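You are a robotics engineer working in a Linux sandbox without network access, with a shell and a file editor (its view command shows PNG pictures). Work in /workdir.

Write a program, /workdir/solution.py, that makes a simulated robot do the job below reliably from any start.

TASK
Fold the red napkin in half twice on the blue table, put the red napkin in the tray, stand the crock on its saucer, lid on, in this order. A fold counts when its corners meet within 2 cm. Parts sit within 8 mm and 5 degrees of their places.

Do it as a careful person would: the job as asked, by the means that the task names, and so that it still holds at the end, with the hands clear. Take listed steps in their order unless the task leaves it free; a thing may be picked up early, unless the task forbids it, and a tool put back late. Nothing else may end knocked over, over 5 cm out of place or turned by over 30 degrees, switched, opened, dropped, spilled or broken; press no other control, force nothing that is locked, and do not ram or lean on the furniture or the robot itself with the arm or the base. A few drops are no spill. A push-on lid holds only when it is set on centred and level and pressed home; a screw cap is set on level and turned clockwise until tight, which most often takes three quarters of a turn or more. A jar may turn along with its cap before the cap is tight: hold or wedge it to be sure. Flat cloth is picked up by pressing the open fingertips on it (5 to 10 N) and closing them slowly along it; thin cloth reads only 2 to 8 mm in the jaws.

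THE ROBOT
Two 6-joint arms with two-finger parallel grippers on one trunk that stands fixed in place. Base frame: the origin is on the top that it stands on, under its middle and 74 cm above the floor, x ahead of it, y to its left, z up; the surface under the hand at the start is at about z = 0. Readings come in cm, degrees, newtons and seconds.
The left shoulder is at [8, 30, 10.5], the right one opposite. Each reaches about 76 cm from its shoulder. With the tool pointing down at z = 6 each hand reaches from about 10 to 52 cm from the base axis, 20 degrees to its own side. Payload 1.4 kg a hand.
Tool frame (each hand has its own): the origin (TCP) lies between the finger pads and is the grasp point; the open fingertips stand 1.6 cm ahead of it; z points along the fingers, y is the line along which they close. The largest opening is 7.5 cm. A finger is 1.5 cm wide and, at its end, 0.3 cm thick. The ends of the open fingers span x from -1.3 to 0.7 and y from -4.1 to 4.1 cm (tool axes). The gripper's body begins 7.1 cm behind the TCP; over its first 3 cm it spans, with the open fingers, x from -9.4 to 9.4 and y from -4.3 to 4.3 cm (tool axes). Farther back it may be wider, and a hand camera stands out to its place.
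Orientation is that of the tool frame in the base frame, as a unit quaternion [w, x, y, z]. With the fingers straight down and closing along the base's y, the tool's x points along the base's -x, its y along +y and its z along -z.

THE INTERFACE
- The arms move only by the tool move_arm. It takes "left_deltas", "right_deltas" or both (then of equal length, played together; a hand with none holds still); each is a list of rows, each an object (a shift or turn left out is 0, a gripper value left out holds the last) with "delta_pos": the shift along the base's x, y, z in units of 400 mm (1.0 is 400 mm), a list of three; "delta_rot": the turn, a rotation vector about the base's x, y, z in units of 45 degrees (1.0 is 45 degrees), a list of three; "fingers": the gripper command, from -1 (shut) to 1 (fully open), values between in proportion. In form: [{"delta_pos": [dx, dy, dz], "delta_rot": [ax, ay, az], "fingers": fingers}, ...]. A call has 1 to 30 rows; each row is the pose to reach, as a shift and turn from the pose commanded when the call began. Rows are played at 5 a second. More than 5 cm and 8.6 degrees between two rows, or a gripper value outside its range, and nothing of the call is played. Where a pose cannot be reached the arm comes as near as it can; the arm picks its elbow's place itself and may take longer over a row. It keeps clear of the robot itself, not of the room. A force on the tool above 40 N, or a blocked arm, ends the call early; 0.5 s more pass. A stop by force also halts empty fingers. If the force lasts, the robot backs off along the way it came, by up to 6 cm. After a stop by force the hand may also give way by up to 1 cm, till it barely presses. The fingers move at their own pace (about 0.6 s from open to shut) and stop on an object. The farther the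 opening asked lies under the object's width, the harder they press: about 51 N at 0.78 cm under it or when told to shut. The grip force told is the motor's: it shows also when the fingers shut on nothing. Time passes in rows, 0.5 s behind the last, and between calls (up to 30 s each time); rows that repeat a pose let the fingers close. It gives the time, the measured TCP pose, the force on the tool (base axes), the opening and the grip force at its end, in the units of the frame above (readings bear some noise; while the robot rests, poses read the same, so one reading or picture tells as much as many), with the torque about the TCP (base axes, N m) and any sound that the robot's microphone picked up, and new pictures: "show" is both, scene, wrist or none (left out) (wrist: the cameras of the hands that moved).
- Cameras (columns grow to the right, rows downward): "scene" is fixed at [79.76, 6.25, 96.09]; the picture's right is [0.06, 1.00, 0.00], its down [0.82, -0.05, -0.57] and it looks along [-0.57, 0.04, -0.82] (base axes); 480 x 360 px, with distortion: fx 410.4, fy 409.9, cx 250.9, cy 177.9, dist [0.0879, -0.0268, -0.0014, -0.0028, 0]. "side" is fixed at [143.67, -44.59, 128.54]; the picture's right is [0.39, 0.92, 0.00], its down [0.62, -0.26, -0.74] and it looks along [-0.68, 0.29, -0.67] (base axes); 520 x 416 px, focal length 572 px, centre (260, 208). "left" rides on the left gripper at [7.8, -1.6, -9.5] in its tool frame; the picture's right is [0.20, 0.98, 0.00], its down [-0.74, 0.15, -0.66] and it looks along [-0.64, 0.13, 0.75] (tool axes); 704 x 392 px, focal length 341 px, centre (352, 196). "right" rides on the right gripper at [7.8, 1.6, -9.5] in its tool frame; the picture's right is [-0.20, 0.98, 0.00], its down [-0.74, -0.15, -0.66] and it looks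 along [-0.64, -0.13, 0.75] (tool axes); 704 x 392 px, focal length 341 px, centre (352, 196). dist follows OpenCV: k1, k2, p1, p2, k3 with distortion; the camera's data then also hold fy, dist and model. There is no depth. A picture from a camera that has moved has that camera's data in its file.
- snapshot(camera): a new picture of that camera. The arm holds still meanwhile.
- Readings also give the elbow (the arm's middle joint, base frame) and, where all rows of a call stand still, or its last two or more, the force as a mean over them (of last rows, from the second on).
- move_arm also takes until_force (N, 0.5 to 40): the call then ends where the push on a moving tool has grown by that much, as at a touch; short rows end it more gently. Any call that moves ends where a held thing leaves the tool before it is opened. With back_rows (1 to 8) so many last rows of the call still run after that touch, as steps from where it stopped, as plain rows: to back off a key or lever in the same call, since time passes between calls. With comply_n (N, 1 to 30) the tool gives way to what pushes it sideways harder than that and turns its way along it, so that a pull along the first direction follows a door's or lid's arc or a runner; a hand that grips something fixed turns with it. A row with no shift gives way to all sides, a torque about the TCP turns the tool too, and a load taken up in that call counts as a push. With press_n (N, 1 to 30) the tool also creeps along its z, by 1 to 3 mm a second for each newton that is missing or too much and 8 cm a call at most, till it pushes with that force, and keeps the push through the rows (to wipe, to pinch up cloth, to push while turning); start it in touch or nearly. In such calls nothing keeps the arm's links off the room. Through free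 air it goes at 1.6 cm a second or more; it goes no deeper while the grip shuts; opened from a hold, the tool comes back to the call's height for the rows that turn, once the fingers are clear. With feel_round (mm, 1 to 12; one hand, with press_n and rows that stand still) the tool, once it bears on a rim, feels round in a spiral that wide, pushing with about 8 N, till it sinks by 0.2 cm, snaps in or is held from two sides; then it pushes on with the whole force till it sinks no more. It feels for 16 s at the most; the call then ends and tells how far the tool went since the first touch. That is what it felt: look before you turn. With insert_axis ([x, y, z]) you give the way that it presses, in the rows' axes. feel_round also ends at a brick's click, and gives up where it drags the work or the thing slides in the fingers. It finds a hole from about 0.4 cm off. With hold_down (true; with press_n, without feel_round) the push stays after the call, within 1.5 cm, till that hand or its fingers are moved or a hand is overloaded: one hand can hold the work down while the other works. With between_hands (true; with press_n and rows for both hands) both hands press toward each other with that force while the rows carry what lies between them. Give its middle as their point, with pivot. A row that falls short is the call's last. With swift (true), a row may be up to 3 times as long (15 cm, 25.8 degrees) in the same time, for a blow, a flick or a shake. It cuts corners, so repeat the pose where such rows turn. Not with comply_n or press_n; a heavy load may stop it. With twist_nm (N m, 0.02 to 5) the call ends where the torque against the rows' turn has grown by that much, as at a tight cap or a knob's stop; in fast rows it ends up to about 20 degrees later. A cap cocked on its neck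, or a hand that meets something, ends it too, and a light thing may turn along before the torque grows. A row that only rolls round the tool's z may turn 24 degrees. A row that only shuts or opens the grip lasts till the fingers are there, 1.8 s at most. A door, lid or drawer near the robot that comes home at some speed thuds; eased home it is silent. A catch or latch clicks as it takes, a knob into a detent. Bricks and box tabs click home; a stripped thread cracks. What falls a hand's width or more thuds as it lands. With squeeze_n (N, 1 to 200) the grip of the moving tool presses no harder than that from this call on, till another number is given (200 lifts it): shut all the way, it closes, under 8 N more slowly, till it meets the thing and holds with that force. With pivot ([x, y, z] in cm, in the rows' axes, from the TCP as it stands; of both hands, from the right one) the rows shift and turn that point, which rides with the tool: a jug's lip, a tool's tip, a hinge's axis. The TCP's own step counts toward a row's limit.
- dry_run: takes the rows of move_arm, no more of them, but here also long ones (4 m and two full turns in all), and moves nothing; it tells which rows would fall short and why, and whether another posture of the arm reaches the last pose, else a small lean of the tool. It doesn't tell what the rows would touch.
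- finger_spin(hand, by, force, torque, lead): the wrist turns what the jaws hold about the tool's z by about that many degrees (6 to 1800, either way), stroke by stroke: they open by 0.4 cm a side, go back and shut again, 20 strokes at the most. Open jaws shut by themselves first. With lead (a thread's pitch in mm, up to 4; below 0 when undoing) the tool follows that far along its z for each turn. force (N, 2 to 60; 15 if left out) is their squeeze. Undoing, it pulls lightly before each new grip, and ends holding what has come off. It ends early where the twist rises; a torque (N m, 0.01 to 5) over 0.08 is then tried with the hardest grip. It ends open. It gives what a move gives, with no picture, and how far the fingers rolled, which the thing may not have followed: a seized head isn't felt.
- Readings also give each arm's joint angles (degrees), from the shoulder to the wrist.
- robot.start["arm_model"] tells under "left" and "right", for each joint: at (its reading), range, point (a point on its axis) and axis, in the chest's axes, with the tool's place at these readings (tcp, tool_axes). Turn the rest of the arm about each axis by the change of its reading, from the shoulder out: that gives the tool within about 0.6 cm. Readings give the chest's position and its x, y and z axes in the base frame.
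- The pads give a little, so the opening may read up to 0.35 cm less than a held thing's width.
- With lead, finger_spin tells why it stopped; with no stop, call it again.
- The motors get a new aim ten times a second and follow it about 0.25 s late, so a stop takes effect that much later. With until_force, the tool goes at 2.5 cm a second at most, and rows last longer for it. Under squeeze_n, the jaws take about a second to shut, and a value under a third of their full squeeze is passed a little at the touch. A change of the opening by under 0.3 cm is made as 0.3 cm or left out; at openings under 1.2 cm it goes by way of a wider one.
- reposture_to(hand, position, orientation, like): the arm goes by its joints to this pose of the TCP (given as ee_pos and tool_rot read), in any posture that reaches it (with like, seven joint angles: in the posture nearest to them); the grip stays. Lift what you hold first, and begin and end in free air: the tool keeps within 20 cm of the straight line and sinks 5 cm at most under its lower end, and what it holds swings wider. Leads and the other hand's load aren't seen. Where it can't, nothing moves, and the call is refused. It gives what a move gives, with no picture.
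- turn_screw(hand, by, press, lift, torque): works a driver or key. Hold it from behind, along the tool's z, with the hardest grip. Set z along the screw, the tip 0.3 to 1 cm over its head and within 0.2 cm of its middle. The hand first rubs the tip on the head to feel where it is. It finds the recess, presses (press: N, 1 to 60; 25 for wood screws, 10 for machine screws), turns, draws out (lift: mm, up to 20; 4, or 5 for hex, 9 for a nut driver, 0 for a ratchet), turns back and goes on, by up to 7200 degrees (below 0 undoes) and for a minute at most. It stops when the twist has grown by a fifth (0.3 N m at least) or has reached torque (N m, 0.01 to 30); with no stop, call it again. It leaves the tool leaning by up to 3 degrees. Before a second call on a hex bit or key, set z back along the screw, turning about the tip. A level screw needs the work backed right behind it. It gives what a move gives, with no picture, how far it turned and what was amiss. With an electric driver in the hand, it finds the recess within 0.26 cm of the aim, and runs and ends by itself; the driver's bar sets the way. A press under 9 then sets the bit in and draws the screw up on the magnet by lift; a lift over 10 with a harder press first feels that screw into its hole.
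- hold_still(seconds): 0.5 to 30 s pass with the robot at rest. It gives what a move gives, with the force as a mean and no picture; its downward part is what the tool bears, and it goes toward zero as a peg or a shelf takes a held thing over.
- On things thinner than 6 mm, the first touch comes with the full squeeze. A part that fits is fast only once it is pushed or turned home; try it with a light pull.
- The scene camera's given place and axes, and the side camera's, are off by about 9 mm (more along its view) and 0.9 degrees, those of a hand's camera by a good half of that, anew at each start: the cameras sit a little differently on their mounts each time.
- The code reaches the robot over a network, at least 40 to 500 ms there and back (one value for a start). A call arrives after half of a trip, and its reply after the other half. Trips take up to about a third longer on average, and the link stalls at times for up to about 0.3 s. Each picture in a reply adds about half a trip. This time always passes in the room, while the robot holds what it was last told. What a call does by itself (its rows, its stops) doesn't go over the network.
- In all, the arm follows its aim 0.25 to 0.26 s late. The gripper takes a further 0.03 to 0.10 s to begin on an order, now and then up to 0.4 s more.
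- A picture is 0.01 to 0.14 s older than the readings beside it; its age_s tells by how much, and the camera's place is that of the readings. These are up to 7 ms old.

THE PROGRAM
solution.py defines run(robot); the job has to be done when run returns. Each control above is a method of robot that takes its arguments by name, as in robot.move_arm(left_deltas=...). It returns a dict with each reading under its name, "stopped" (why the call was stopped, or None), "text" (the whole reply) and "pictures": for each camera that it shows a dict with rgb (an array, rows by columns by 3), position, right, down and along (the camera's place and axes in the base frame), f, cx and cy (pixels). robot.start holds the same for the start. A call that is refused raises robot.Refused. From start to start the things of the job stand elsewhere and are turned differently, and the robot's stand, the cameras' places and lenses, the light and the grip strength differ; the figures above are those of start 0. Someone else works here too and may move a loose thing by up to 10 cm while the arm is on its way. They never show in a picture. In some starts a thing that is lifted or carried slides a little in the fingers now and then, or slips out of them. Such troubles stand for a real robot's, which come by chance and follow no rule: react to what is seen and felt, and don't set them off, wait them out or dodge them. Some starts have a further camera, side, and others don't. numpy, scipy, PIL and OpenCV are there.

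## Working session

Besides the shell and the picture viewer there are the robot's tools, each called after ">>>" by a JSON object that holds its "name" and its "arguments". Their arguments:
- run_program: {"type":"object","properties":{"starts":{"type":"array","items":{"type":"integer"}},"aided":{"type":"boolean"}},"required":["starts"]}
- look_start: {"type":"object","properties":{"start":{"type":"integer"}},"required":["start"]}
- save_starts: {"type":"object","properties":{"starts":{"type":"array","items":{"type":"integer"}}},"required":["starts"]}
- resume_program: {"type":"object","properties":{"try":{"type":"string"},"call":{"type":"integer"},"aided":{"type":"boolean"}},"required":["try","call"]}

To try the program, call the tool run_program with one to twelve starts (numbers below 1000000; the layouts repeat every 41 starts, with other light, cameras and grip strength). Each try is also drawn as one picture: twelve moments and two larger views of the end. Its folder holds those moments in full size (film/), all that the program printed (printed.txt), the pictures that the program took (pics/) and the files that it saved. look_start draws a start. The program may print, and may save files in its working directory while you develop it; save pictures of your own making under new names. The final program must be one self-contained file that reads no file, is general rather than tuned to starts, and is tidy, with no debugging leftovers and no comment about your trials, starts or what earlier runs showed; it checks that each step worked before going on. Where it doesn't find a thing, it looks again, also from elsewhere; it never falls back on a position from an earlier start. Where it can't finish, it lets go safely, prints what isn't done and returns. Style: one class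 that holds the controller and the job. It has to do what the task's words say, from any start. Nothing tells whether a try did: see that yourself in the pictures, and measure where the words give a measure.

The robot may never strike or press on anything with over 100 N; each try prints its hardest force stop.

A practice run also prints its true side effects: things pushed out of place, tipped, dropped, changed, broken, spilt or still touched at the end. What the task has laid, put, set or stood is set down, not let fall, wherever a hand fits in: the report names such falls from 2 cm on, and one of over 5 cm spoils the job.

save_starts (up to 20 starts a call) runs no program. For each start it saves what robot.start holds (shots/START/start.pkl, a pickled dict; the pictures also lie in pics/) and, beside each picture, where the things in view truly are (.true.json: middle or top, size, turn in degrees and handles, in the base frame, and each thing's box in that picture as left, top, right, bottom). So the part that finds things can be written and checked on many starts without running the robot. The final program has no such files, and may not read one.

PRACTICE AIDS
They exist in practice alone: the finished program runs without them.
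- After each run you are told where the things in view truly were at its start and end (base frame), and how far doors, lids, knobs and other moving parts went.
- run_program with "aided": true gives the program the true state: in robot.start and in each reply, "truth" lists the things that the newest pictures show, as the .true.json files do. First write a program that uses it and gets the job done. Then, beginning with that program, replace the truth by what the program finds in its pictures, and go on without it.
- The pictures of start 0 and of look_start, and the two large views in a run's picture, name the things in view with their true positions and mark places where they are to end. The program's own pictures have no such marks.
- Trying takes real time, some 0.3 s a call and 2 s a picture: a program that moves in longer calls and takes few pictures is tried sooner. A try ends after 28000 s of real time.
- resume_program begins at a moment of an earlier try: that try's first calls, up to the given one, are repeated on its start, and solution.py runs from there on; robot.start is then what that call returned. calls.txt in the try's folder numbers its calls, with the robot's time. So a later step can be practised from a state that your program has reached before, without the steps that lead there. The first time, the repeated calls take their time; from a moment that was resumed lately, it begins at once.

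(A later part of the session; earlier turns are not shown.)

```bash
cd /workdir; cat dev/p5_spread.py; cat dev/xh.py; cat dev/build.sh
```

```text
    # ------------------------------------------------------------ room on the table

    def clearance(self, xy, things=STUFF):
        """Level distance from points to the nearest of these things or part of the robot's stand."""
        gaps = [distance_to(n, self.places[n], xy) for n in things] + [np.linalg.norm(xy, axis=-1) - 6]
        for hand in HANDS:
            local = np.abs(xy - BASE[hand]) - (4.5, 10)
            gaps.append(np.linalg.norm(np.maximum(local, 0), axis=-1) + np.minimum(local.max(-1), 0))
        return np.min(gaps, axis=0)

    def crockery(self):
        """The crock and the lid as balls."""
        return np.array([[*self.places["crock"][:2], 2, 6.5], [*self.places["lid"][:2], 0, 4.5]])

    def room(self, things):
        """The coarse map's points, and their distance from these things and the table's edge."""
        xy = plane(MAP_ORIGIN, MAP_STEP, MAP_SHAPE, 0)[..., :2]
        room = np.minimum(self.clearance(xy, things), self.inside + 1.5)
        return xy, np.where((self.inside > -1) & (xy[..., 0] > 0), room, -50).astype(np.float32)

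    def margin(self, xy):
        """How far the outermost of these points lies inside the table's edge."""
        return sample(self.inside, (np.reshape(xy, (-1, 2)) - MAP_ORIGIN)[:, ::-1] / MAP_STEP + 0.5, -1).min()

    def best_zone(self, things):
        """Merit, middle and turn of the best square among these things on which to lay the napkin out."""
        xy, room = self.room(things)
        grid = (np.indices((91, 91)) - 45.0).transpose(1, 2, 0) * MAP_STEP
        best = (-np.inf,)
        for angle in range(-50, 51, 5):
            axes = turn(UP, angle)[:2, :2]
            score = cv2.erode(room, (np.abs(grid @ axes).max(2) <= SIDE / 2).astype(np.uint8))
            score = np.minimum(score, 4) + 2 * np.minimum(score, 0)
            for hand, side in zip(HANDS, (1, -1)):
                near, far = (np.linalg.norm(xy + axes @ (u, 14 * side) - BASE[hand], axis=2) for u in (-14, 14))
                score = score - 0.1 * np.maximum(far - 46, 0) - 0.7 * np.maximum(np.maximum(near, far) - 57, 0)
                score = score - 0.25 * np.maximum(18 - near, 0)
                arm = xy + axes @ (-14, 14 * side) - BASE[hand]
                along = np.clip(-(arm @ BASE[hand]) / (arm ** 2).sum(2).clip(1), 0, 1)
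                score = score - 0.4 * np.maximum(16 - np.linalg.norm(BASE[hand] + along[..., None] * arm, axis=2), 0)
            best = max(best, (score.max() - abs(angle) / 15, *xy[np.unravel_index(score.argmax(), score.shape)], angle))
        return best

    def plan_zone(self):
        """Choose that square; the things that have to make way for it."""
        options = []
        for movable in ((), ("lid",), ("crock",), ("lid", "crock")):
            merit, *zone = self.best_zone([n for n in STUFF if n not in movable])
            options.append((merit - 4 * len(movable), zone, movable))
            if max(options)[0] > 3 - 4 * max(1, len(movable)):
                break
        merit, zone, movable = max(options)
        self.middle, self.axes = vec(*zone[:2], 0), turn(UP, zone[2])
        self.near = min(HANDS, key=lambda h: np.linalg.norm(self.middle[:2] - BASE[h]))
        self.far = OTHER[self.near]
        return movable

    def at(self, ahead, aside, z, hand):
        """A point given from the middle of that square; aside counts toward this hand's side."""
        return self.middle + self.axes @ vec(ahead, aside if hand == "left" else -aside, z)

    # ------------------------------------------------------------ handling cloth

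    def hidden(self, camera):
        """Balls of the arms that stand between a camera and the table."""
        return [ball for h in HANDS for ball in body(h, self.angles(h) + self.errors[h][:6])[:6 if h == camera else None]
                if h != camera or ball[2] < 15]

    def map_napkin(self, hands, guess, matters=None, sharp=3.2):
        """Picture the napkin, which should lie about a ring of points, till its outline is known where it matters."""
        points = plane(guess.mean(0)[:2] - CELL * CELLS / 2, CELL, (CELLS, CELLS), guess[0, 2])
        evidence, red = np.zeros((2, CELLS, CELLS)), np.zeros((CELLS, CELLS))
        used = {h: [] for h in hands}
        wanted = guess
        for k in range(4):
            hand = min(hands, key=lambda h: np.linalg.norm(wanted.mean(0)[:2] - BASE[h]) + 12 * len(used[h]))
            used[hand].append(self.lookout(hand, wanted, 0.0, used[hand]))
            views = self.visit({hand: used[hand][-1]}, 0.0)
            if not k:
                views.append(self.look("scene"))
                self.watch(views[-1])
            for view in views:
                new = cloth_evidence(view, points, self.hidden(view["name"]))
                evidence, red = np.maximum(evidence, new[:2]), np.where(new[0] > evidence[0], new[2], red)
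            mask = silhouette(*evidence)
            if mask.sum() * CELL ** 2 > 30:
                edge = cv2.morphologyEx(mask, cv2.MORPH_GRADIENT, np.ones((7, 7), np.uint8)) > 0
                wanted = points[edge & (evidence.max(0) < sharp)]
                wanted = wanted[matters(wanted[:, :2])] if matters else wanted
                if len(wanted) < 40:
                    break
        if mask.sum() * CELL ** 2 <= 30:
            raise Unfinished("the napkin is not to be seen")
        self.places["napkin"] = points[mask > 0].mean(0)
        return shape_of(points[..., :2], mask, red)

    def stance(self, hand, point, across, opening, other=None, askew=90, roll=0, overhang=-0.3, slant=(0, 0)):
        """The tool's turn for a pinch at a point, closing as nearly along a direction as it can; or None."""
        others = body(OTHER[hand], self.aimed(OTHER[hand]) if other is None else other)
        options = []
        for step in range(0, 360, 10):
            yaw, off = heading(across) + 90 + step, abs(wrap(step, 180))
            fingers = point + np.outer((-1, 1), turn(UP, yaw)[:2, 1]) * opening / 2
            rim = distance_to("tray", self.places["tray"], np.vstack([fingers, fingers + 1.2 * turn(UP, yaw)[:2, 0]]))
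            room = min(self.clearance(fingers, RIMS).min() - 1, self.margin(fingers) + overhang, max(rim.min() - 0.9, -rim.max() - 1.8))
            cost = off / 20 + abs(wrap(yaw - heading(point - BASE[hand]) - roll)) / 100 + 3 * max(0, 1.0 - room)
            if off <= askew and room > 0.3:
                options += [(cost + abs(lean - turn(UP, yaw)[:2, 0] @ slant) / 15, yaw, lean) for lean in range(-30, 41, 5)]
        for cost, yaw, lean in sorted(options):
            R = tool(yaw, lean)
            low, high = (self.exactly(hand, vec(*point, z) - 1.6 * R[:, 2], R) for z in (-1, 4))
            if low is not None and high is not None and gap(low, others) > APART and gap(low[6:-1], self.crockery()) > 0.5:
                return R
        return None

    def edge_grip(self, hand, edge, way, opening, layers=1, **options):
        """The grip with one finger on the cloth and one on the table beside its edge; or None."""
        point = edge + opening / 4 * way
        R = self.stance(hand, point, way, opening, **options)
        return None if R is None else Grip(point, dipped(R, -6.5 * (layers + 2 * math.hypot(*R[:2, 2])) / opening * way), way)

    def both(self, grip):
        """Grips for the two hands at once, by a function of a hand and the other's posture; or None."""
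        grips, other = {}, REST[self.near]
        for hand in (self.far, self.near):
            grips[hand] = grip(hand, other)
            if grips[hand] is None:
                return None
            other = self.command(hand, vec(*grips[hand].point, 1.5), grips[hand].turn)
        return grips

    def nudge(self, shifts, step=2.5, **options):
        """Shift the hands' aims, keeping what settle() has made up for."""
        ways = {}
        for hand, shift in shifts.items():
            p, R = self.true(hand, self.aimed(hand))
            ways[hand] = [(p + shift, R)]
        return self.glide(ways, step=step, **options)

    def tip(self, hand):
        p, R = self.pose(hand)
        return p + 1.6 * R[:, 2]

    def level(self, xy):
        """Height of what lies under a point: the table or the tray's floor."""
        return 0.6 if distance_to("tray", self.places["tray"], xy[:2]) < 0 else 0.0

    def press(self, grips, opening, within=0.3, firmer=0.0):
        """Set the fingertips down at each hand's point and turn, and press; how far they were sent below the touch."""
        # A leaning finger touches with its edge and slides ahead; the arm gives, which raises the finger farther from its base.
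        touch = {h: vec(*(xy - 1.5 * R[:2, 2]), self.level(xy) + 0.5 * abs(R[2, 0])) for h, (xy, R, _) in grips.items()}
        turns = {h: dipped(R, (1.1 + 2 * firmer) * unit(xy - BASE[h])) for h, (xy, R, _) in grips.items()}
        above = lambda z: {h: (touch[h] + z * UP - 1.6 * R[:, 2], R) for h, R in turns.items()}
        self.swing({h: self.command(h, *self.within_reach(h, *pose)) for h, pose in above(9).items()}, {h: opening for h in grips})
        self.glide({h: [pose] for h, pose in above(2.5).items()}, step=3.0)
        self.settle(above(2.5), within, tries=2)
        if any(np.linalg.norm((self.tip(h) - touch[h])[:2]) > 1.2 for h in grips):
            self.nudge({h: 7 * UP for h in grips})
            raise Unfinished("a hand did not get to the napkin")
        depth = {h: 0.3 + firmer + 0.024 * np.linalg.norm(grip.point - BASE[h]) for h, grip in grips.items()}
        self.nudge({h: (touch[h][2] - depth[h] - self.tip(h)[2]) * UP for h in grips}, step=0.8)
        more = {h: min(0.7, (10 - self.state[h + "_force"][2]) / 8) for h in grips if self.state[h + "_force"][2] < 7}
        if more:
            self.nudge({h: -d * UP for h, d in more.items()})
        return {h: d + more.get(h, 0) for h, d in depth.items()}

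    def slide(self, grips, widths, share=0.5):
        """Take the pressed fingers through these openings while the one farther into the cloth stays; where that one is."""
        tracks, spots = {}, {}
        for hand, grip in grips.items():
            p, R = self.true(hand, self.aimed(hand))
            inner = R[:, 1] * np.sign(R[:2, 1] @ grip.way) * (1, 1, 0)
            spots[hand] = self.tip(hand) + self.jaws[hand] / 2 * inner
            q, tracks[hand] = self.aimed(hand), []
            for width in widths:
                ahead = self.posture(hand, p + share * (self.jaws[hand] - width) * inner, R)
                q = q if ahead is None or np.abs(ahead - q).max() > 6.5 else ahead
                tracks[hand].append(q)
        self.play(tracks, {h: widths for h in grips})
        return spots

    def pinch(self, grips, opening, share=0.5, **options):
        """Press the open fingertips on the cloth, shut them slowly and lift a little; where the cloth was taken."""
        depth = self.press(grips, opening, **options)
        self.holding.update(grips)
        widths = np.linspace(opening, 1.3, math.ceil((opening - 1.3) / (1.1 if share else 1.5)) + 1)[1:]
        spots = self.slide(grips, np.r_[widths, [0] * (3 if share else 1)], share)
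        self.nudge({h: vec(*2 * share * grip.way, 2.5 + depth[h]) for h, grip in grips.items()})
        return spots

    def holds(self, hand):
        return self.jaws[hand] == 0 and self.width(hand) > 0.04

    def let_go(self, hands, opening=4.0):
        """Open, draw the fingers back and make sure that no cloth has stayed on them."""
        low = {h: self.pose(h) for h in hands}
        ways = {h: [(p - 4 * R[:, 2] + z * UP, R) for z in (0, 5)] for h, (p, R) in low.items()}
        self.holding.difference_update(hands)
        for attempt in range(4):
            self.hold({h: opening for h in hands})
            self.glide({h: [self.within_reach(h, *pose) for pose in ways[h]] for h in hands}, step=3.0)
            self.hold({h: 0 for h in hands})
            hands = [h for h in hands if self.holds(h)]
            if not hands:
                return
            self.glide({h: [(low[h][0] + UP, low[h][1])] for h in hands}, step=3.0)
            opening = (1.5, 7.5, 4.0, 4.0)[attempt]
        raise Unfinished("the napkin clings to a finger")

    def carry(self, ways, step=4.0, rest=0):
        """Take the fingertips that hold the napkin through these points, each with the tool's turn if the arm reaches so."""
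        poses = {h: [] for h in ways}
        for stop in zip(*ways.values()):
            shift = self.leeway([(h, p - 1.6 * R[:, 2], R) for h, (p, R) in zip(ways, stop)])
            for hand, (p, R) in zip(ways, stop):
                R = self.true(hand, self.command(hand, p + shift - 1.6 * R[:, 2], R))[1]
                poses[hand].append((p + shift - 1.6 * R[:, 2], R))
        self.glide(poses, step=step, rest=rest)
        if self.state["stopped"] or not all(map(self.holds, ways)):
            raise Unfinished("the napkin slipped out of the fingers")

    def radial(self, hand, p, lean=15):
        return tool(heading(p[:2] - BASE[hand]), lean)

    def put_down(self):
        """Lower whatever the hands may still hold of the napkin onto the table, and clear them."""
        hands = sorted(self.holding)
        idle = [h for h in HANDS if h not in hands]
        if idle:
            self.nudge({h: max(0.1, 10 - self.tip(h)[2]) * UP for h in idle})
            self.rest(*idle)
        if hands:
            if max(self.tip(h)[2] for h in hands) > 7:
                ends = {h: self.at(-5, 11, 3, h) for h in hands}
                self.glide({h: [(p + 1.6 * UP, self.radial(h, p))] for h, p in ends.items()})
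            self.let_go(hands)

    # ------------------------------------------------------------ laying the napkin out

    def take(self, hand, shape, merit, inset=0.0, missed=0, **options):
        """Pinch the napkin at, or so far inside, the best tip of its outline that can be got at; where it is held."""
        for opening, layers in ((4.0, 1), (5.0, 1.8), (6.0, 2.5), (4.5, 0.7), (7.0, 2.0))[missed:]:
            score = merit(shape.rim) + 6 * pointed(shape)
            for _ in range(12):
                tip = shape.rim[score.argmax()]
                way = inward(shape, tip)
                grip = self.edge_grip(hand, tip + inset * way, way, opening, 0 if inset else layers, **options)
                if grip:
                    break
                score[np.linalg.norm(shape.rim - tip, axis=1) < 3] -= 100
            else:
                break
            spot = self.pinch({hand: grip}, opening)[hand]
            if self.width(hand) > 0.11:
                return spot
            self.let_go([hand])
            shape = self.map_napkin([hand], ring(tip, 8, 0.3), lambda xy: np.linalg.norm(xy - tip, axis=1) < 9)
        raise Unfinished("the napkin could not be pinched")

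    def stretch(self, middle, turns, span):
        """Draw the hands apart until the cloth between them is taut; the span at which it is."""
        while True:
            self.carry({h: [(middle + self.axes[:, 1] * side * span / 2, turns[h])] for h, side in zip(HANDS, (1, -1))}, rest=1)
            got = (self.tip("left") - self.tip("right")) @ self.axes[:, 1]
            if span - got > 2.5 or span > 39.5:
                return got
            span += 4.5

    def lay_out(self, square=False):
        """Lift the napkin with both hands and lay it on the table toward the robot; how far apart they hold it.

        If they hold two neighbouring corners squarely, the tools turn with the cloth, so that its edge stays straight.
        """
        def pair(ahead, z, span):
            edge = max(12, span / 2)
            return {self.far: self.at(ahead, edge, z, self.far), self.near: self.at(ahead, edge - span, z, self.far)}

        def turns(slope):
            if not square:
                return {h: self.radial(h, self.at(-5, 12, 0, h)) for h in HANDS}
            down, across = turn(self.axes[:, 1], slope) @ self.axes[:, 0], {h: self.middle - self.at(0, 1, 0, h) for h in HANDS}
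            return {h: aligned(sense[h] * (across[h] - down), -UP) for h in HANDS}

        def through(*stops, **options):
            self.carry({h: [(pair(ahead, z, span)[h], turns(slope)[h]) for ahead, z, slope in stops] for h in HANDS}, **options)
        tips = {h: self.tip(h) for h in HANDS}
        sense = {h: np.sign(self.pose(h)[1][:, 0] @ (tips[OTHER[h]] - tips[h])) for h in HANDS}
        span = np.linalg.norm((tips["left"] - tips["right"])[:2])
        raised = pair(4, 33, span - 2)
        self.carry({h: [(vec(*(0.96 * tips[h] + 0.04 * tips[OTHER[h]])[:2], 16), self.pose(h)[1]), (raised[h], turns(90)[h])]
                    for h in HANDS})
        span = self.stretch(sum(raised.values()) / 2, turns(90), span + 2) + 0.3
        deep, low = (29, 1.5) if span < 33 else (25, 3.5)
        first, last = deep - 5, -13.5
        while np.linalg.norm(pair(first, 0, span)[self.far][:2] - BASE[self.far]) > 71:
            first -= 1
        last += max(0, self.leeway([(h, p + 1.6 * UP, turns(0)[h]) for h, p in pair(last, low, span).items()])[0])
        through((first, deep + 3, 90), rest=3)
        # Unless it is to stay, the far side is drawn in further, to where it is easily pinched.
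        rise = 0 if square else 2 * max(0, last + deep - 11)
        through((first - 3, deep - 1, 80), (last + 9, 8 + rise / 2, 40), (last, low + rise, 0), (last, low, 0), step=3.0)
        return span

    def lift_heap(self, hand, shape):
        """Take the napkin by a part that sticks out or, if it is folded, by its top layer, and let it hang."""
        def merit(rim):
            cramped = 3 * np.maximum(4 - np.abs(self.clearance(rim)), 0)
            reach = np.linalg.norm(rim - BASE[hand], axis=1)
            return np.linalg.norm(rim - rim.mean(0), axis=1) - cramped - np.maximum(np.abs(reach - 36) - 16, 0)
        self.rest(OTHER[hand])
        loose, self.loose = self.loose, None
        if loose is None:
            here = self.take(hand, shape, merit)
        else:
            here = self.take(hand, shape, lambda rim: -np.linalg.norm(rim - nearest(loose, BASE[hand]), axis=1), inset=2.8)
        self.carry({hand: [(vec(*(0.8 * here + 0.2 * self.middle)[:2], 30), self.radial(hand, here))]})

    def draw_out(self, shape):
        """Let the heap hang from one hand and trail it on the table; the other hand takes the corner that hung lowest."""
        near, far = self.near, self.far
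        if np.linalg.norm(shape.rim - BASE[near], axis=1).min() > 50:
            self.lift_heap(far, shape)
            self.carry({far: [(p, self.radial(far, self.middle)) for p in (self.at(0, 12, 42, far), self.at(0, -3, 4, far))]})
            self.let_go([far])
            self.rest(far)
            shape = self.map_napkin([near], ring(self.middle, 12, 0.3))
        self.lift_heap(near, shape)
        top, end = self.at(2, 24, 40, far), self.at(-4, -20, 9, far)
        self.carry({near: [(p, self.radial(near, top)) for p in (self.at(2, 10, 45, far), top)]}, rest=3)
        self.carry({near: [(end, tool(0.6 * heading(top - end) + 0.4 * heading(end[:2] - BASE[near]), 25))]})
        way = unit((top - end)[:2])
        shape = self.map_napkin([far], ring(self.at(0, 5, 0, far), 9, 0.3), lambda xy: (xy - end[:2]) @ way > 12)
        self.take(far, shape, lambda rim: rim @ way)

    def take_next(self, shape, way):
        """With the free hand take the corner, one side's length from the held one, that lies farthest along a way."""
        held = self.tip(self.far)[:2]

        def merit(rim):
            return rim @ way - 3 * np.maximum(np.abs(np.linalg.norm(rim - held, axis=1) - 26.5) - 5, 0)
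        self.take(self.near, shape, merit)

    def side_corners(self, shape, ks):
        """The tips of the outline at two corners, if they are a side's length apart with straight cloth between; else None."""
        box = corners(shape, self.axes[:, 0])
        a, b = box[list(ks)]
        along = unit(a - b)
        edge = shape.rim[np.abs((shape.rim - a) @ (-along[1], along[0])) < 8]
        if abs(np.linalg.norm(a - b) - SIDE) < 2.5 and blunt(shape, (a, b)).max() < 2.8 and ragged(edge, box) < 2 and shape.area > 550:
            return {"left": nearest(shape.rim, a), "right": nearest(shape.rim, b)}
        return None

    def open_out(self):
        """Lay the napkin out from both hands, going from corner to corner till it hangs by one of its sides."""
        ahead = self.axes[:2, 0]
        for again in (True, True, True, False):
            span = self.lay_out()
            self.let_go([self.near])
            held = self.tip(self.far)[:2]
            shape = self.map_napkin([self.near], ring(self.at(6, 0, 0, self.far), 15, 0.3), lambda xy: (xy - held) @ ahead > 10)
            if not again or (span < SIDE + 3 or shape.area > 700) and self.side_corners(shape, FAR):
                break
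            self.take_next(shape, ahead)
        self.let_go([self.far])

    def side_grips(self, shape, tips):
        """Grips on two neighbouring corners, rolled so that the tools can turn with the cloth; or None."""
        return self.both(lambda h, other: self.edge_grip(h, tips[h], inward(shape, tips[h]), 4.0, other=other,
                                                         askew=50, roll=self.roll(h)))

    def roll(self, hand):
        return math.copysign(90, (self.at(0, 14, 0, hand)[:2] - BASE[hand]) @ self.axes[:2, 1])

    def take_side(self, grips):
        """Take two neighbouring corners, one with each hand."""
        self.pinch(grips, 4.0, share=0)
        for hand in [h for h in HANDS if self.width(h) <= 0.11]:
            self.let_go([hand])
            point = grips[hand].point
            shape = self.map_napkin([hand], ring(point, 8, 0.3), lambda xy: np.linalg.norm(xy - point, axis=1) < 9)
            self.take(hand, shape, lambda rim: -np.linalg.norm(rim - point, axis=1), roll=self.roll(hand))

    def stroke(self, grips):
        """One finger of each hand holds the cloth down while the other slides out toward its edge."""
        self.rest(*[h for h in HANDS if h not in grips])
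        depth = self.press(grips, 1.3)
        self.slide(grips, np.linspace(1.3, 7.0, 6)[1:], share=0.65)
        self.nudge({h: (6 + depth[h]) * UP for h in grips})

    def smooth(self, ends):
        """Stroke the cloth flat toward these ends, each a point and the way into the cloth; two at once if the hands reach."""
        def grip(hand, end, inner, other):
            for angle in (0, 20, -20, 40, -40):
                way = turn(UP, angle)[:2, :2] @ inner
                R = self.stance(hand, end + 1.7 * inner + 0.5 * way, way, 6.0, other, askew=10, overhang=9)
                if R is not None and self.margin(end + 5 * way) > 0.8:
                    return Grip(end + 1.7 * inner + 3.5 * way, dipped(R, 1.8 * way), way)
            return None
        grips = len(ends) == 2 and self.both(lambda h, other: grip(h, *ends[HANDS.index(h)], other))
        if grips:
            return self.stroke(grips)
        for end, inner in ends:
            for hand in sorted(HANDS, key=lambda h: abs(np.linalg.norm(end - BASE[h]) - 36)):
                found = grip(hand, end, inner, REST[OTHER[hand]])
                if found:
                    self.stroke({hand: found})
                    break

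    def lies_flat(self, shape, box):
        return np.abs(sides(box) - SIDE).max() < 1.5 and blunt(shape, box).max() < 2.6 and ragged(shape.rim, box) < 1.6

    def spread(self):
        """Lay the napkin out flat; its outline, its corners and the grips for its first fold."""
        guess, order, strokes = ring(self.places["napkin"], 11, 0.3), [FAR, NEAR], 0
        for _ in range(16):
            shape = self.map_napkin(HANDS, guess)
            if self.disturbed:
                self.make_room()
                continue
            box, guess = corners(shape, self.axes[:, 0]), ring(self.middle, 19, 0.3)
            tips = {ks: self.side_corners(shape, ks) for ks in order}
            grips = {ks: tips[ks] and self.side_grips(shape, tips[ks]) for ks in order}
            if grips[NEAR] and self.lies_flat(shape, box):
                curled = blunt(shape, box) > (1.0, 1.4, 9)[strokes]
                if not curled.any():
                    return shape, box, grips[NEAR]
                for ks in (FAR, NEAR):
                    self.smooth([(box[k], diagonal(box, k)) for k in ks if curled[k]])
                strokes += 1
                continue
            strokes = 0
            if any(grips.values()):
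                order.sort(key=lambda ks: not grips[ks])
                self.take_side(grips[order[0]])
                self.lay_out(square=True)
                self.let_go(HANDS, 3.0)
                order.reverse()
                continue
            if shape.area > 650:
                across = unit((self.at(0, -1, 0, self.far) - self.middle)[:2])
                self.rest(self.near)
                self.take(self.far, shape, lambda rim: rim @ (0.5 * self.axes[:2, 0] - across))
                self.take_next(shape, across)
            else:
                self.draw_out(shape)
            self.open_out()
            order = [FAR, NEAR]
        raise Unfinished("the napkin would not lie flat")


def resume(j):
    import base64, zlib
    key = min(RESUME, key=lambda k: abs(k[0] - j.state["time"]) + abs(k[1] - j.state["left_ee_pos"][0]))
    d = RESUME[key]
    j.errors = {k: np.array(v) for k, v in d["errors"].items()}
    j.places = {k: None if v is None else np.array(v) for k, v in d["places"].items()}
    j.aim = {h: forward(h, np.array(q)) for h, q in d["aim"].items()}
    j.jaws = {h: 0.0 if j.width(h) < 1.2 else j.width(h) for h in HANDS}
    for k, v in d["zone"].items():
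        setattr(j, k, np.array(v) if isinstance(v, list) else v)
    top = np.frombuffer(zlib.decompress(base64.b64decode(d["top"])), np.uint8).reshape(MAP_SHAPE).copy()
    j.inside = cv2.distanceTransform(top, cv2.DIST_L2, 3) * MAP_STEP - 1
    pickle.dump(("zone", j.calls, dict(middle=j.middle, axes=j.axes, near=j.near, far=j.far, inside=j.inside)), j.trace)
    j.log("resume", d["name"], d["k"])
    return d["k"]


def own(j):
    return np.array(j.truth["red napkin"]["own_corners"])


def meet(j):
    C = own(j)
    D = np.linalg.norm(C[:, None] - C[None], axis=2)
    return round(float(min(max(D[0, 1], D[2, 3]), max(D[1, 2], D[3, 0]))), 1), round(float(D.max()), 1)


def ev(j, tag, **kw):
    pickle.dump(("ev", j.calls, tag, dict(kw, C=own(j), t=j.state["time"])), j.trace)
    j.trace.flush()


def pairs(j, tag):
    C = own(j)
    m = meet(j)
    if m[1] < 12:
        b = C[:, 2].argmin()
        j.log("P", tag, m, *[np.round(c - C[0] * (1, 1, 0), 1) for c in C], "top", j.truth["red napkin"]["top_z"])
    else:
        ps = min(([(0, 1), (3, 2)], [(1, 2), (0, 3)]), key=lambda ps: sum(np.linalg.norm(C[a] - C[b]) for a, b in ps))
        j.log("P", tag, m, *[f"{a}-{b} {np.round(C[a, :2] - C[b, :2], 1)} z {C[a, 2]} {C[b, 2]} at {C[b, :2]}" for a, b in ps], "top", j.truth["red napkin"]["top_z"])
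#!/bin/bash
# build.sh [experiment file]: without an argument the final program
cd /workdir/dev
if [ -z "$1" ]; then cat p[0-9]*.py main.py > ../solution.py; else cat p[0-9]*.py dev_tail.py res.py xh.py "$1" > ../solution.py; fi
python3 -m py_compile ../solution.py && date
cd /tmp && python3 -c "import sys; sys.path.insert(0,'/workdir'); import solution; print('import ok')"
```

```bash
cd /workdir; ls dev/x*.py; grep -l -i "scoop" dev/x*.py; for f in $(grep -l -i "scoop" dev/x*.py); do echo "== $f"; cat $f; done | head -150; ls runs | tail -40
```

```text
dev/x1.py
dev/x10.py
dev/x11.py
dev/x12.py
dev/x13.py
dev/x14.py
dev/x15.py
dev/x16.py
dev/x17.py
dev/x18.py
dev/x19.py
dev/x2.py
dev/x20.py
dev/x21.py
dev/x22.py
dev/x23.py
dev/x24.py
dev/x25.py
dev/x26.py
dev/x27.py
dev/x28.py
dev/x29.py
dev/x3.py
dev/x30.py
dev/x31.py
dev/x4.py
dev/x5.py
dev/x6.py
dev/x7.py
dev/x8.py
dev/x9.py
dev/xh.py
dev/xv.py
dev/x18.py
== dev/x18.py


def scooping(j, hand, way, lean, points):
    z = math.sin(math.radians(lean)) * vec(*way, 0) - math.cos(math.radians(lean)) * UP
    best = None
    for side in (1, -1):
        R = aligned(side * np.cross(UP, vec(*way, 0)), z)
        m = min(slack(joints(hand, p - 1.6 * z, R)) for p in points)
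        if best is None or m > best[0]:
            best = m, R
    return best


def experiment(j):
    try:
        trial(j)
    finally:
        print("".join(l[:150].rstrip() + "\n" for l in open("log.txt") if " P " in l or "] shut" in l or "lower" in l or "slack" in l or "!" in l))


def trial(j):
    resume(j)
    C = own(j) if j.truth.get("red napkin") else None
    j.look("scene")
    C = own(j)
    shape = j.map_napkin(HANDS, ring(j.places["napkin"], 10, 1.0), sharp=4.0)
    box = corners(shape, j.axes[:, 0])
    box = np.roll(box, -np.linalg.norm(box - C[:, :2].mean(0), axis=1).argmin(), 0)
    if (box[3] - box[0])[1] < (box[1] - box[0])[1]:
        box = box[[0, 3, 2, 1]]
    j.log("box", brief(box))

    def note(tag, *cams):
        for c in cams or ("scene",):
            j.look(c)
        pairs(j, tag)
    note("before")
    hand = "left"
    inner = square_to(box[2:], box[0] - box[3])[1] if KIND == "edge" else diagonal(box, 2)
    edge = box[2] + ALONG * unit(box[3] - box[2]) if KIND == "edge" else nearest(shape.rim, box[2])
    m, R = scooping(j, hand, inner, LEAN, [vec(*edge, 1)])
    j.log("slack", m, "edge", edge, "inner", inner)
    up = R[:, 1] * np.sign(R[2, 1])
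    at = lambda s, z: (vec(*(edge + s * inner), z) + (OPEN / 2 + 0.3) * up - 1.6 * R[:, 2], R)
    j.rest(*HANDS)
    if HOLD:
        point = edge + HOLD * inner
        S = j.stance("right", point, np.cross(UP, vec(*inner, 0))[:2], 3.0, j.command(hand, *at(PUSH, 0)), slant=-30 * inner)
        j.log("hold", S)
        held = j.press({"right": Grip(point, S, inner)}, 3.0)["right"]
    low = lambda: j.tip(hand) - (OPEN / 2 + 0.3) * j.pose(hand)[1][:, 1] * np.sign(R[2, 1])
    j.swing({hand: j.command(hand, *at(-4.5, 8))}, {hand: OPEN})
    j.glide({hand: [at(-4.5, 1.5)]}, step=3.0)
    j.settle({hand: at(-4.5, 1.5)}, 0.2, tries=2)
    for s, z in ((-3, 0.7), (-1.7, HOVER), (-0.5, HOVER), (PUSH / 2, HOVER), (PUSH, HOVER)):
        j.nudge({hand: vec(*(edge + s * inner), z) - low()}, step=0.8, until_force=15)
        j.log("lower tip", s, round((low()[:2] - edge) @ inner, 2), low(), j.state[hand + "_force"])
    note("pushed", hand)
    j.holding.add(hand)
    p, Q = j.true(hand, j.aimed(hand))
    widths = [2.4, 1.3, 0, 0]
    j.play({hand: [j.command(hand, p - STAY * (OPEN - w) * up, Q) for w in widths]}, {hand: widths})
    j.say(hand, "shut")
    note("shut", hand)
    if HOLD:
        j.nudge({"right": (7 + held) * UP})
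        j.rest("right")
    j.nudge({hand: vec(*(0.7 * inner), 2.5)})
    note("lifted", hand)
    tray, spot = j.places["tray"], j.tip(hand)[:2]
    lead = np.linalg.norm(spot - box.mean(0))
    way = max((turn(UP, tray[2] + 90 * k + 45 * (KIND != "edge"))[:2, 0] for k in range(4)), key=lambda w: w @ (unit(tray[:2] - spot) - 0.5 * inner))
    end = tray[:2] + (lead + 0.3) * way
    far = np.linalg.norm(end - spot)
    curve = bezier([spot, spot - far / 4 * inner, end - far / 2.5 * way, end], 9)
    left = np.r_[np.cumsum(np.linalg.norm(np.diff(curve, axis=0), axis=1)[::-1])[::-1], 0]
    stops = []
    for k in range(1, 9):
        spin = turn(UP, wrap(heading(way) - heading(-inner)) * min(1, k / 6))
        stops.append((vec(*curve[k], min(HIGH, 2.4 + left[k] / 3)), spin @ turn(np.cross(UP, vec(*inner, 0)), (LEAN - 35) * k / 8) @ R))
    j.carry({hand: stops[:5]}, step=2.0)
    note("halfway", hand, "scene")
    j.carry({hand: stops[5:]}, step=2.0)
    j.say(hand, "end")
    j.log("z", j.pose(hand)[1][:, 2])
    note("held", hand)
    j.let_go([hand], 2.0)
    j.map_napkin([hand], ring(tray, 10, 1.6), sharp=6.0)
    note("tray")


KIND, ALONG, LEAN, OPEN, HOVER, PUSH, HOLD, STAY, HIGH = "edge", 7.5, 50, 3.6, 0.25, 3.0, 10.5, 0.25, 5.0
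026_start1806
026_start1807
026_start1809
026_start1813
026_start1815
026_start1817
026_start1819
026_start1825
026_start1826
026_start1831
026_start1834
027_start1804
028_start1804
029_start1804
030_start1804
031_start1804
032_start1804
033_start1804
034_start1804
035_start1804
036_start1804
037_start1804
038_start1804
039_start1804
040_start1804
041_start1804
042_start1804
043_start1804
044_start1804
045_start1804
046_start1804
047_start1804
048_start1804
049_start1804
050_start1804
051_start1804
052_start1804
053_start1804
054_start1804
055_start1804
```

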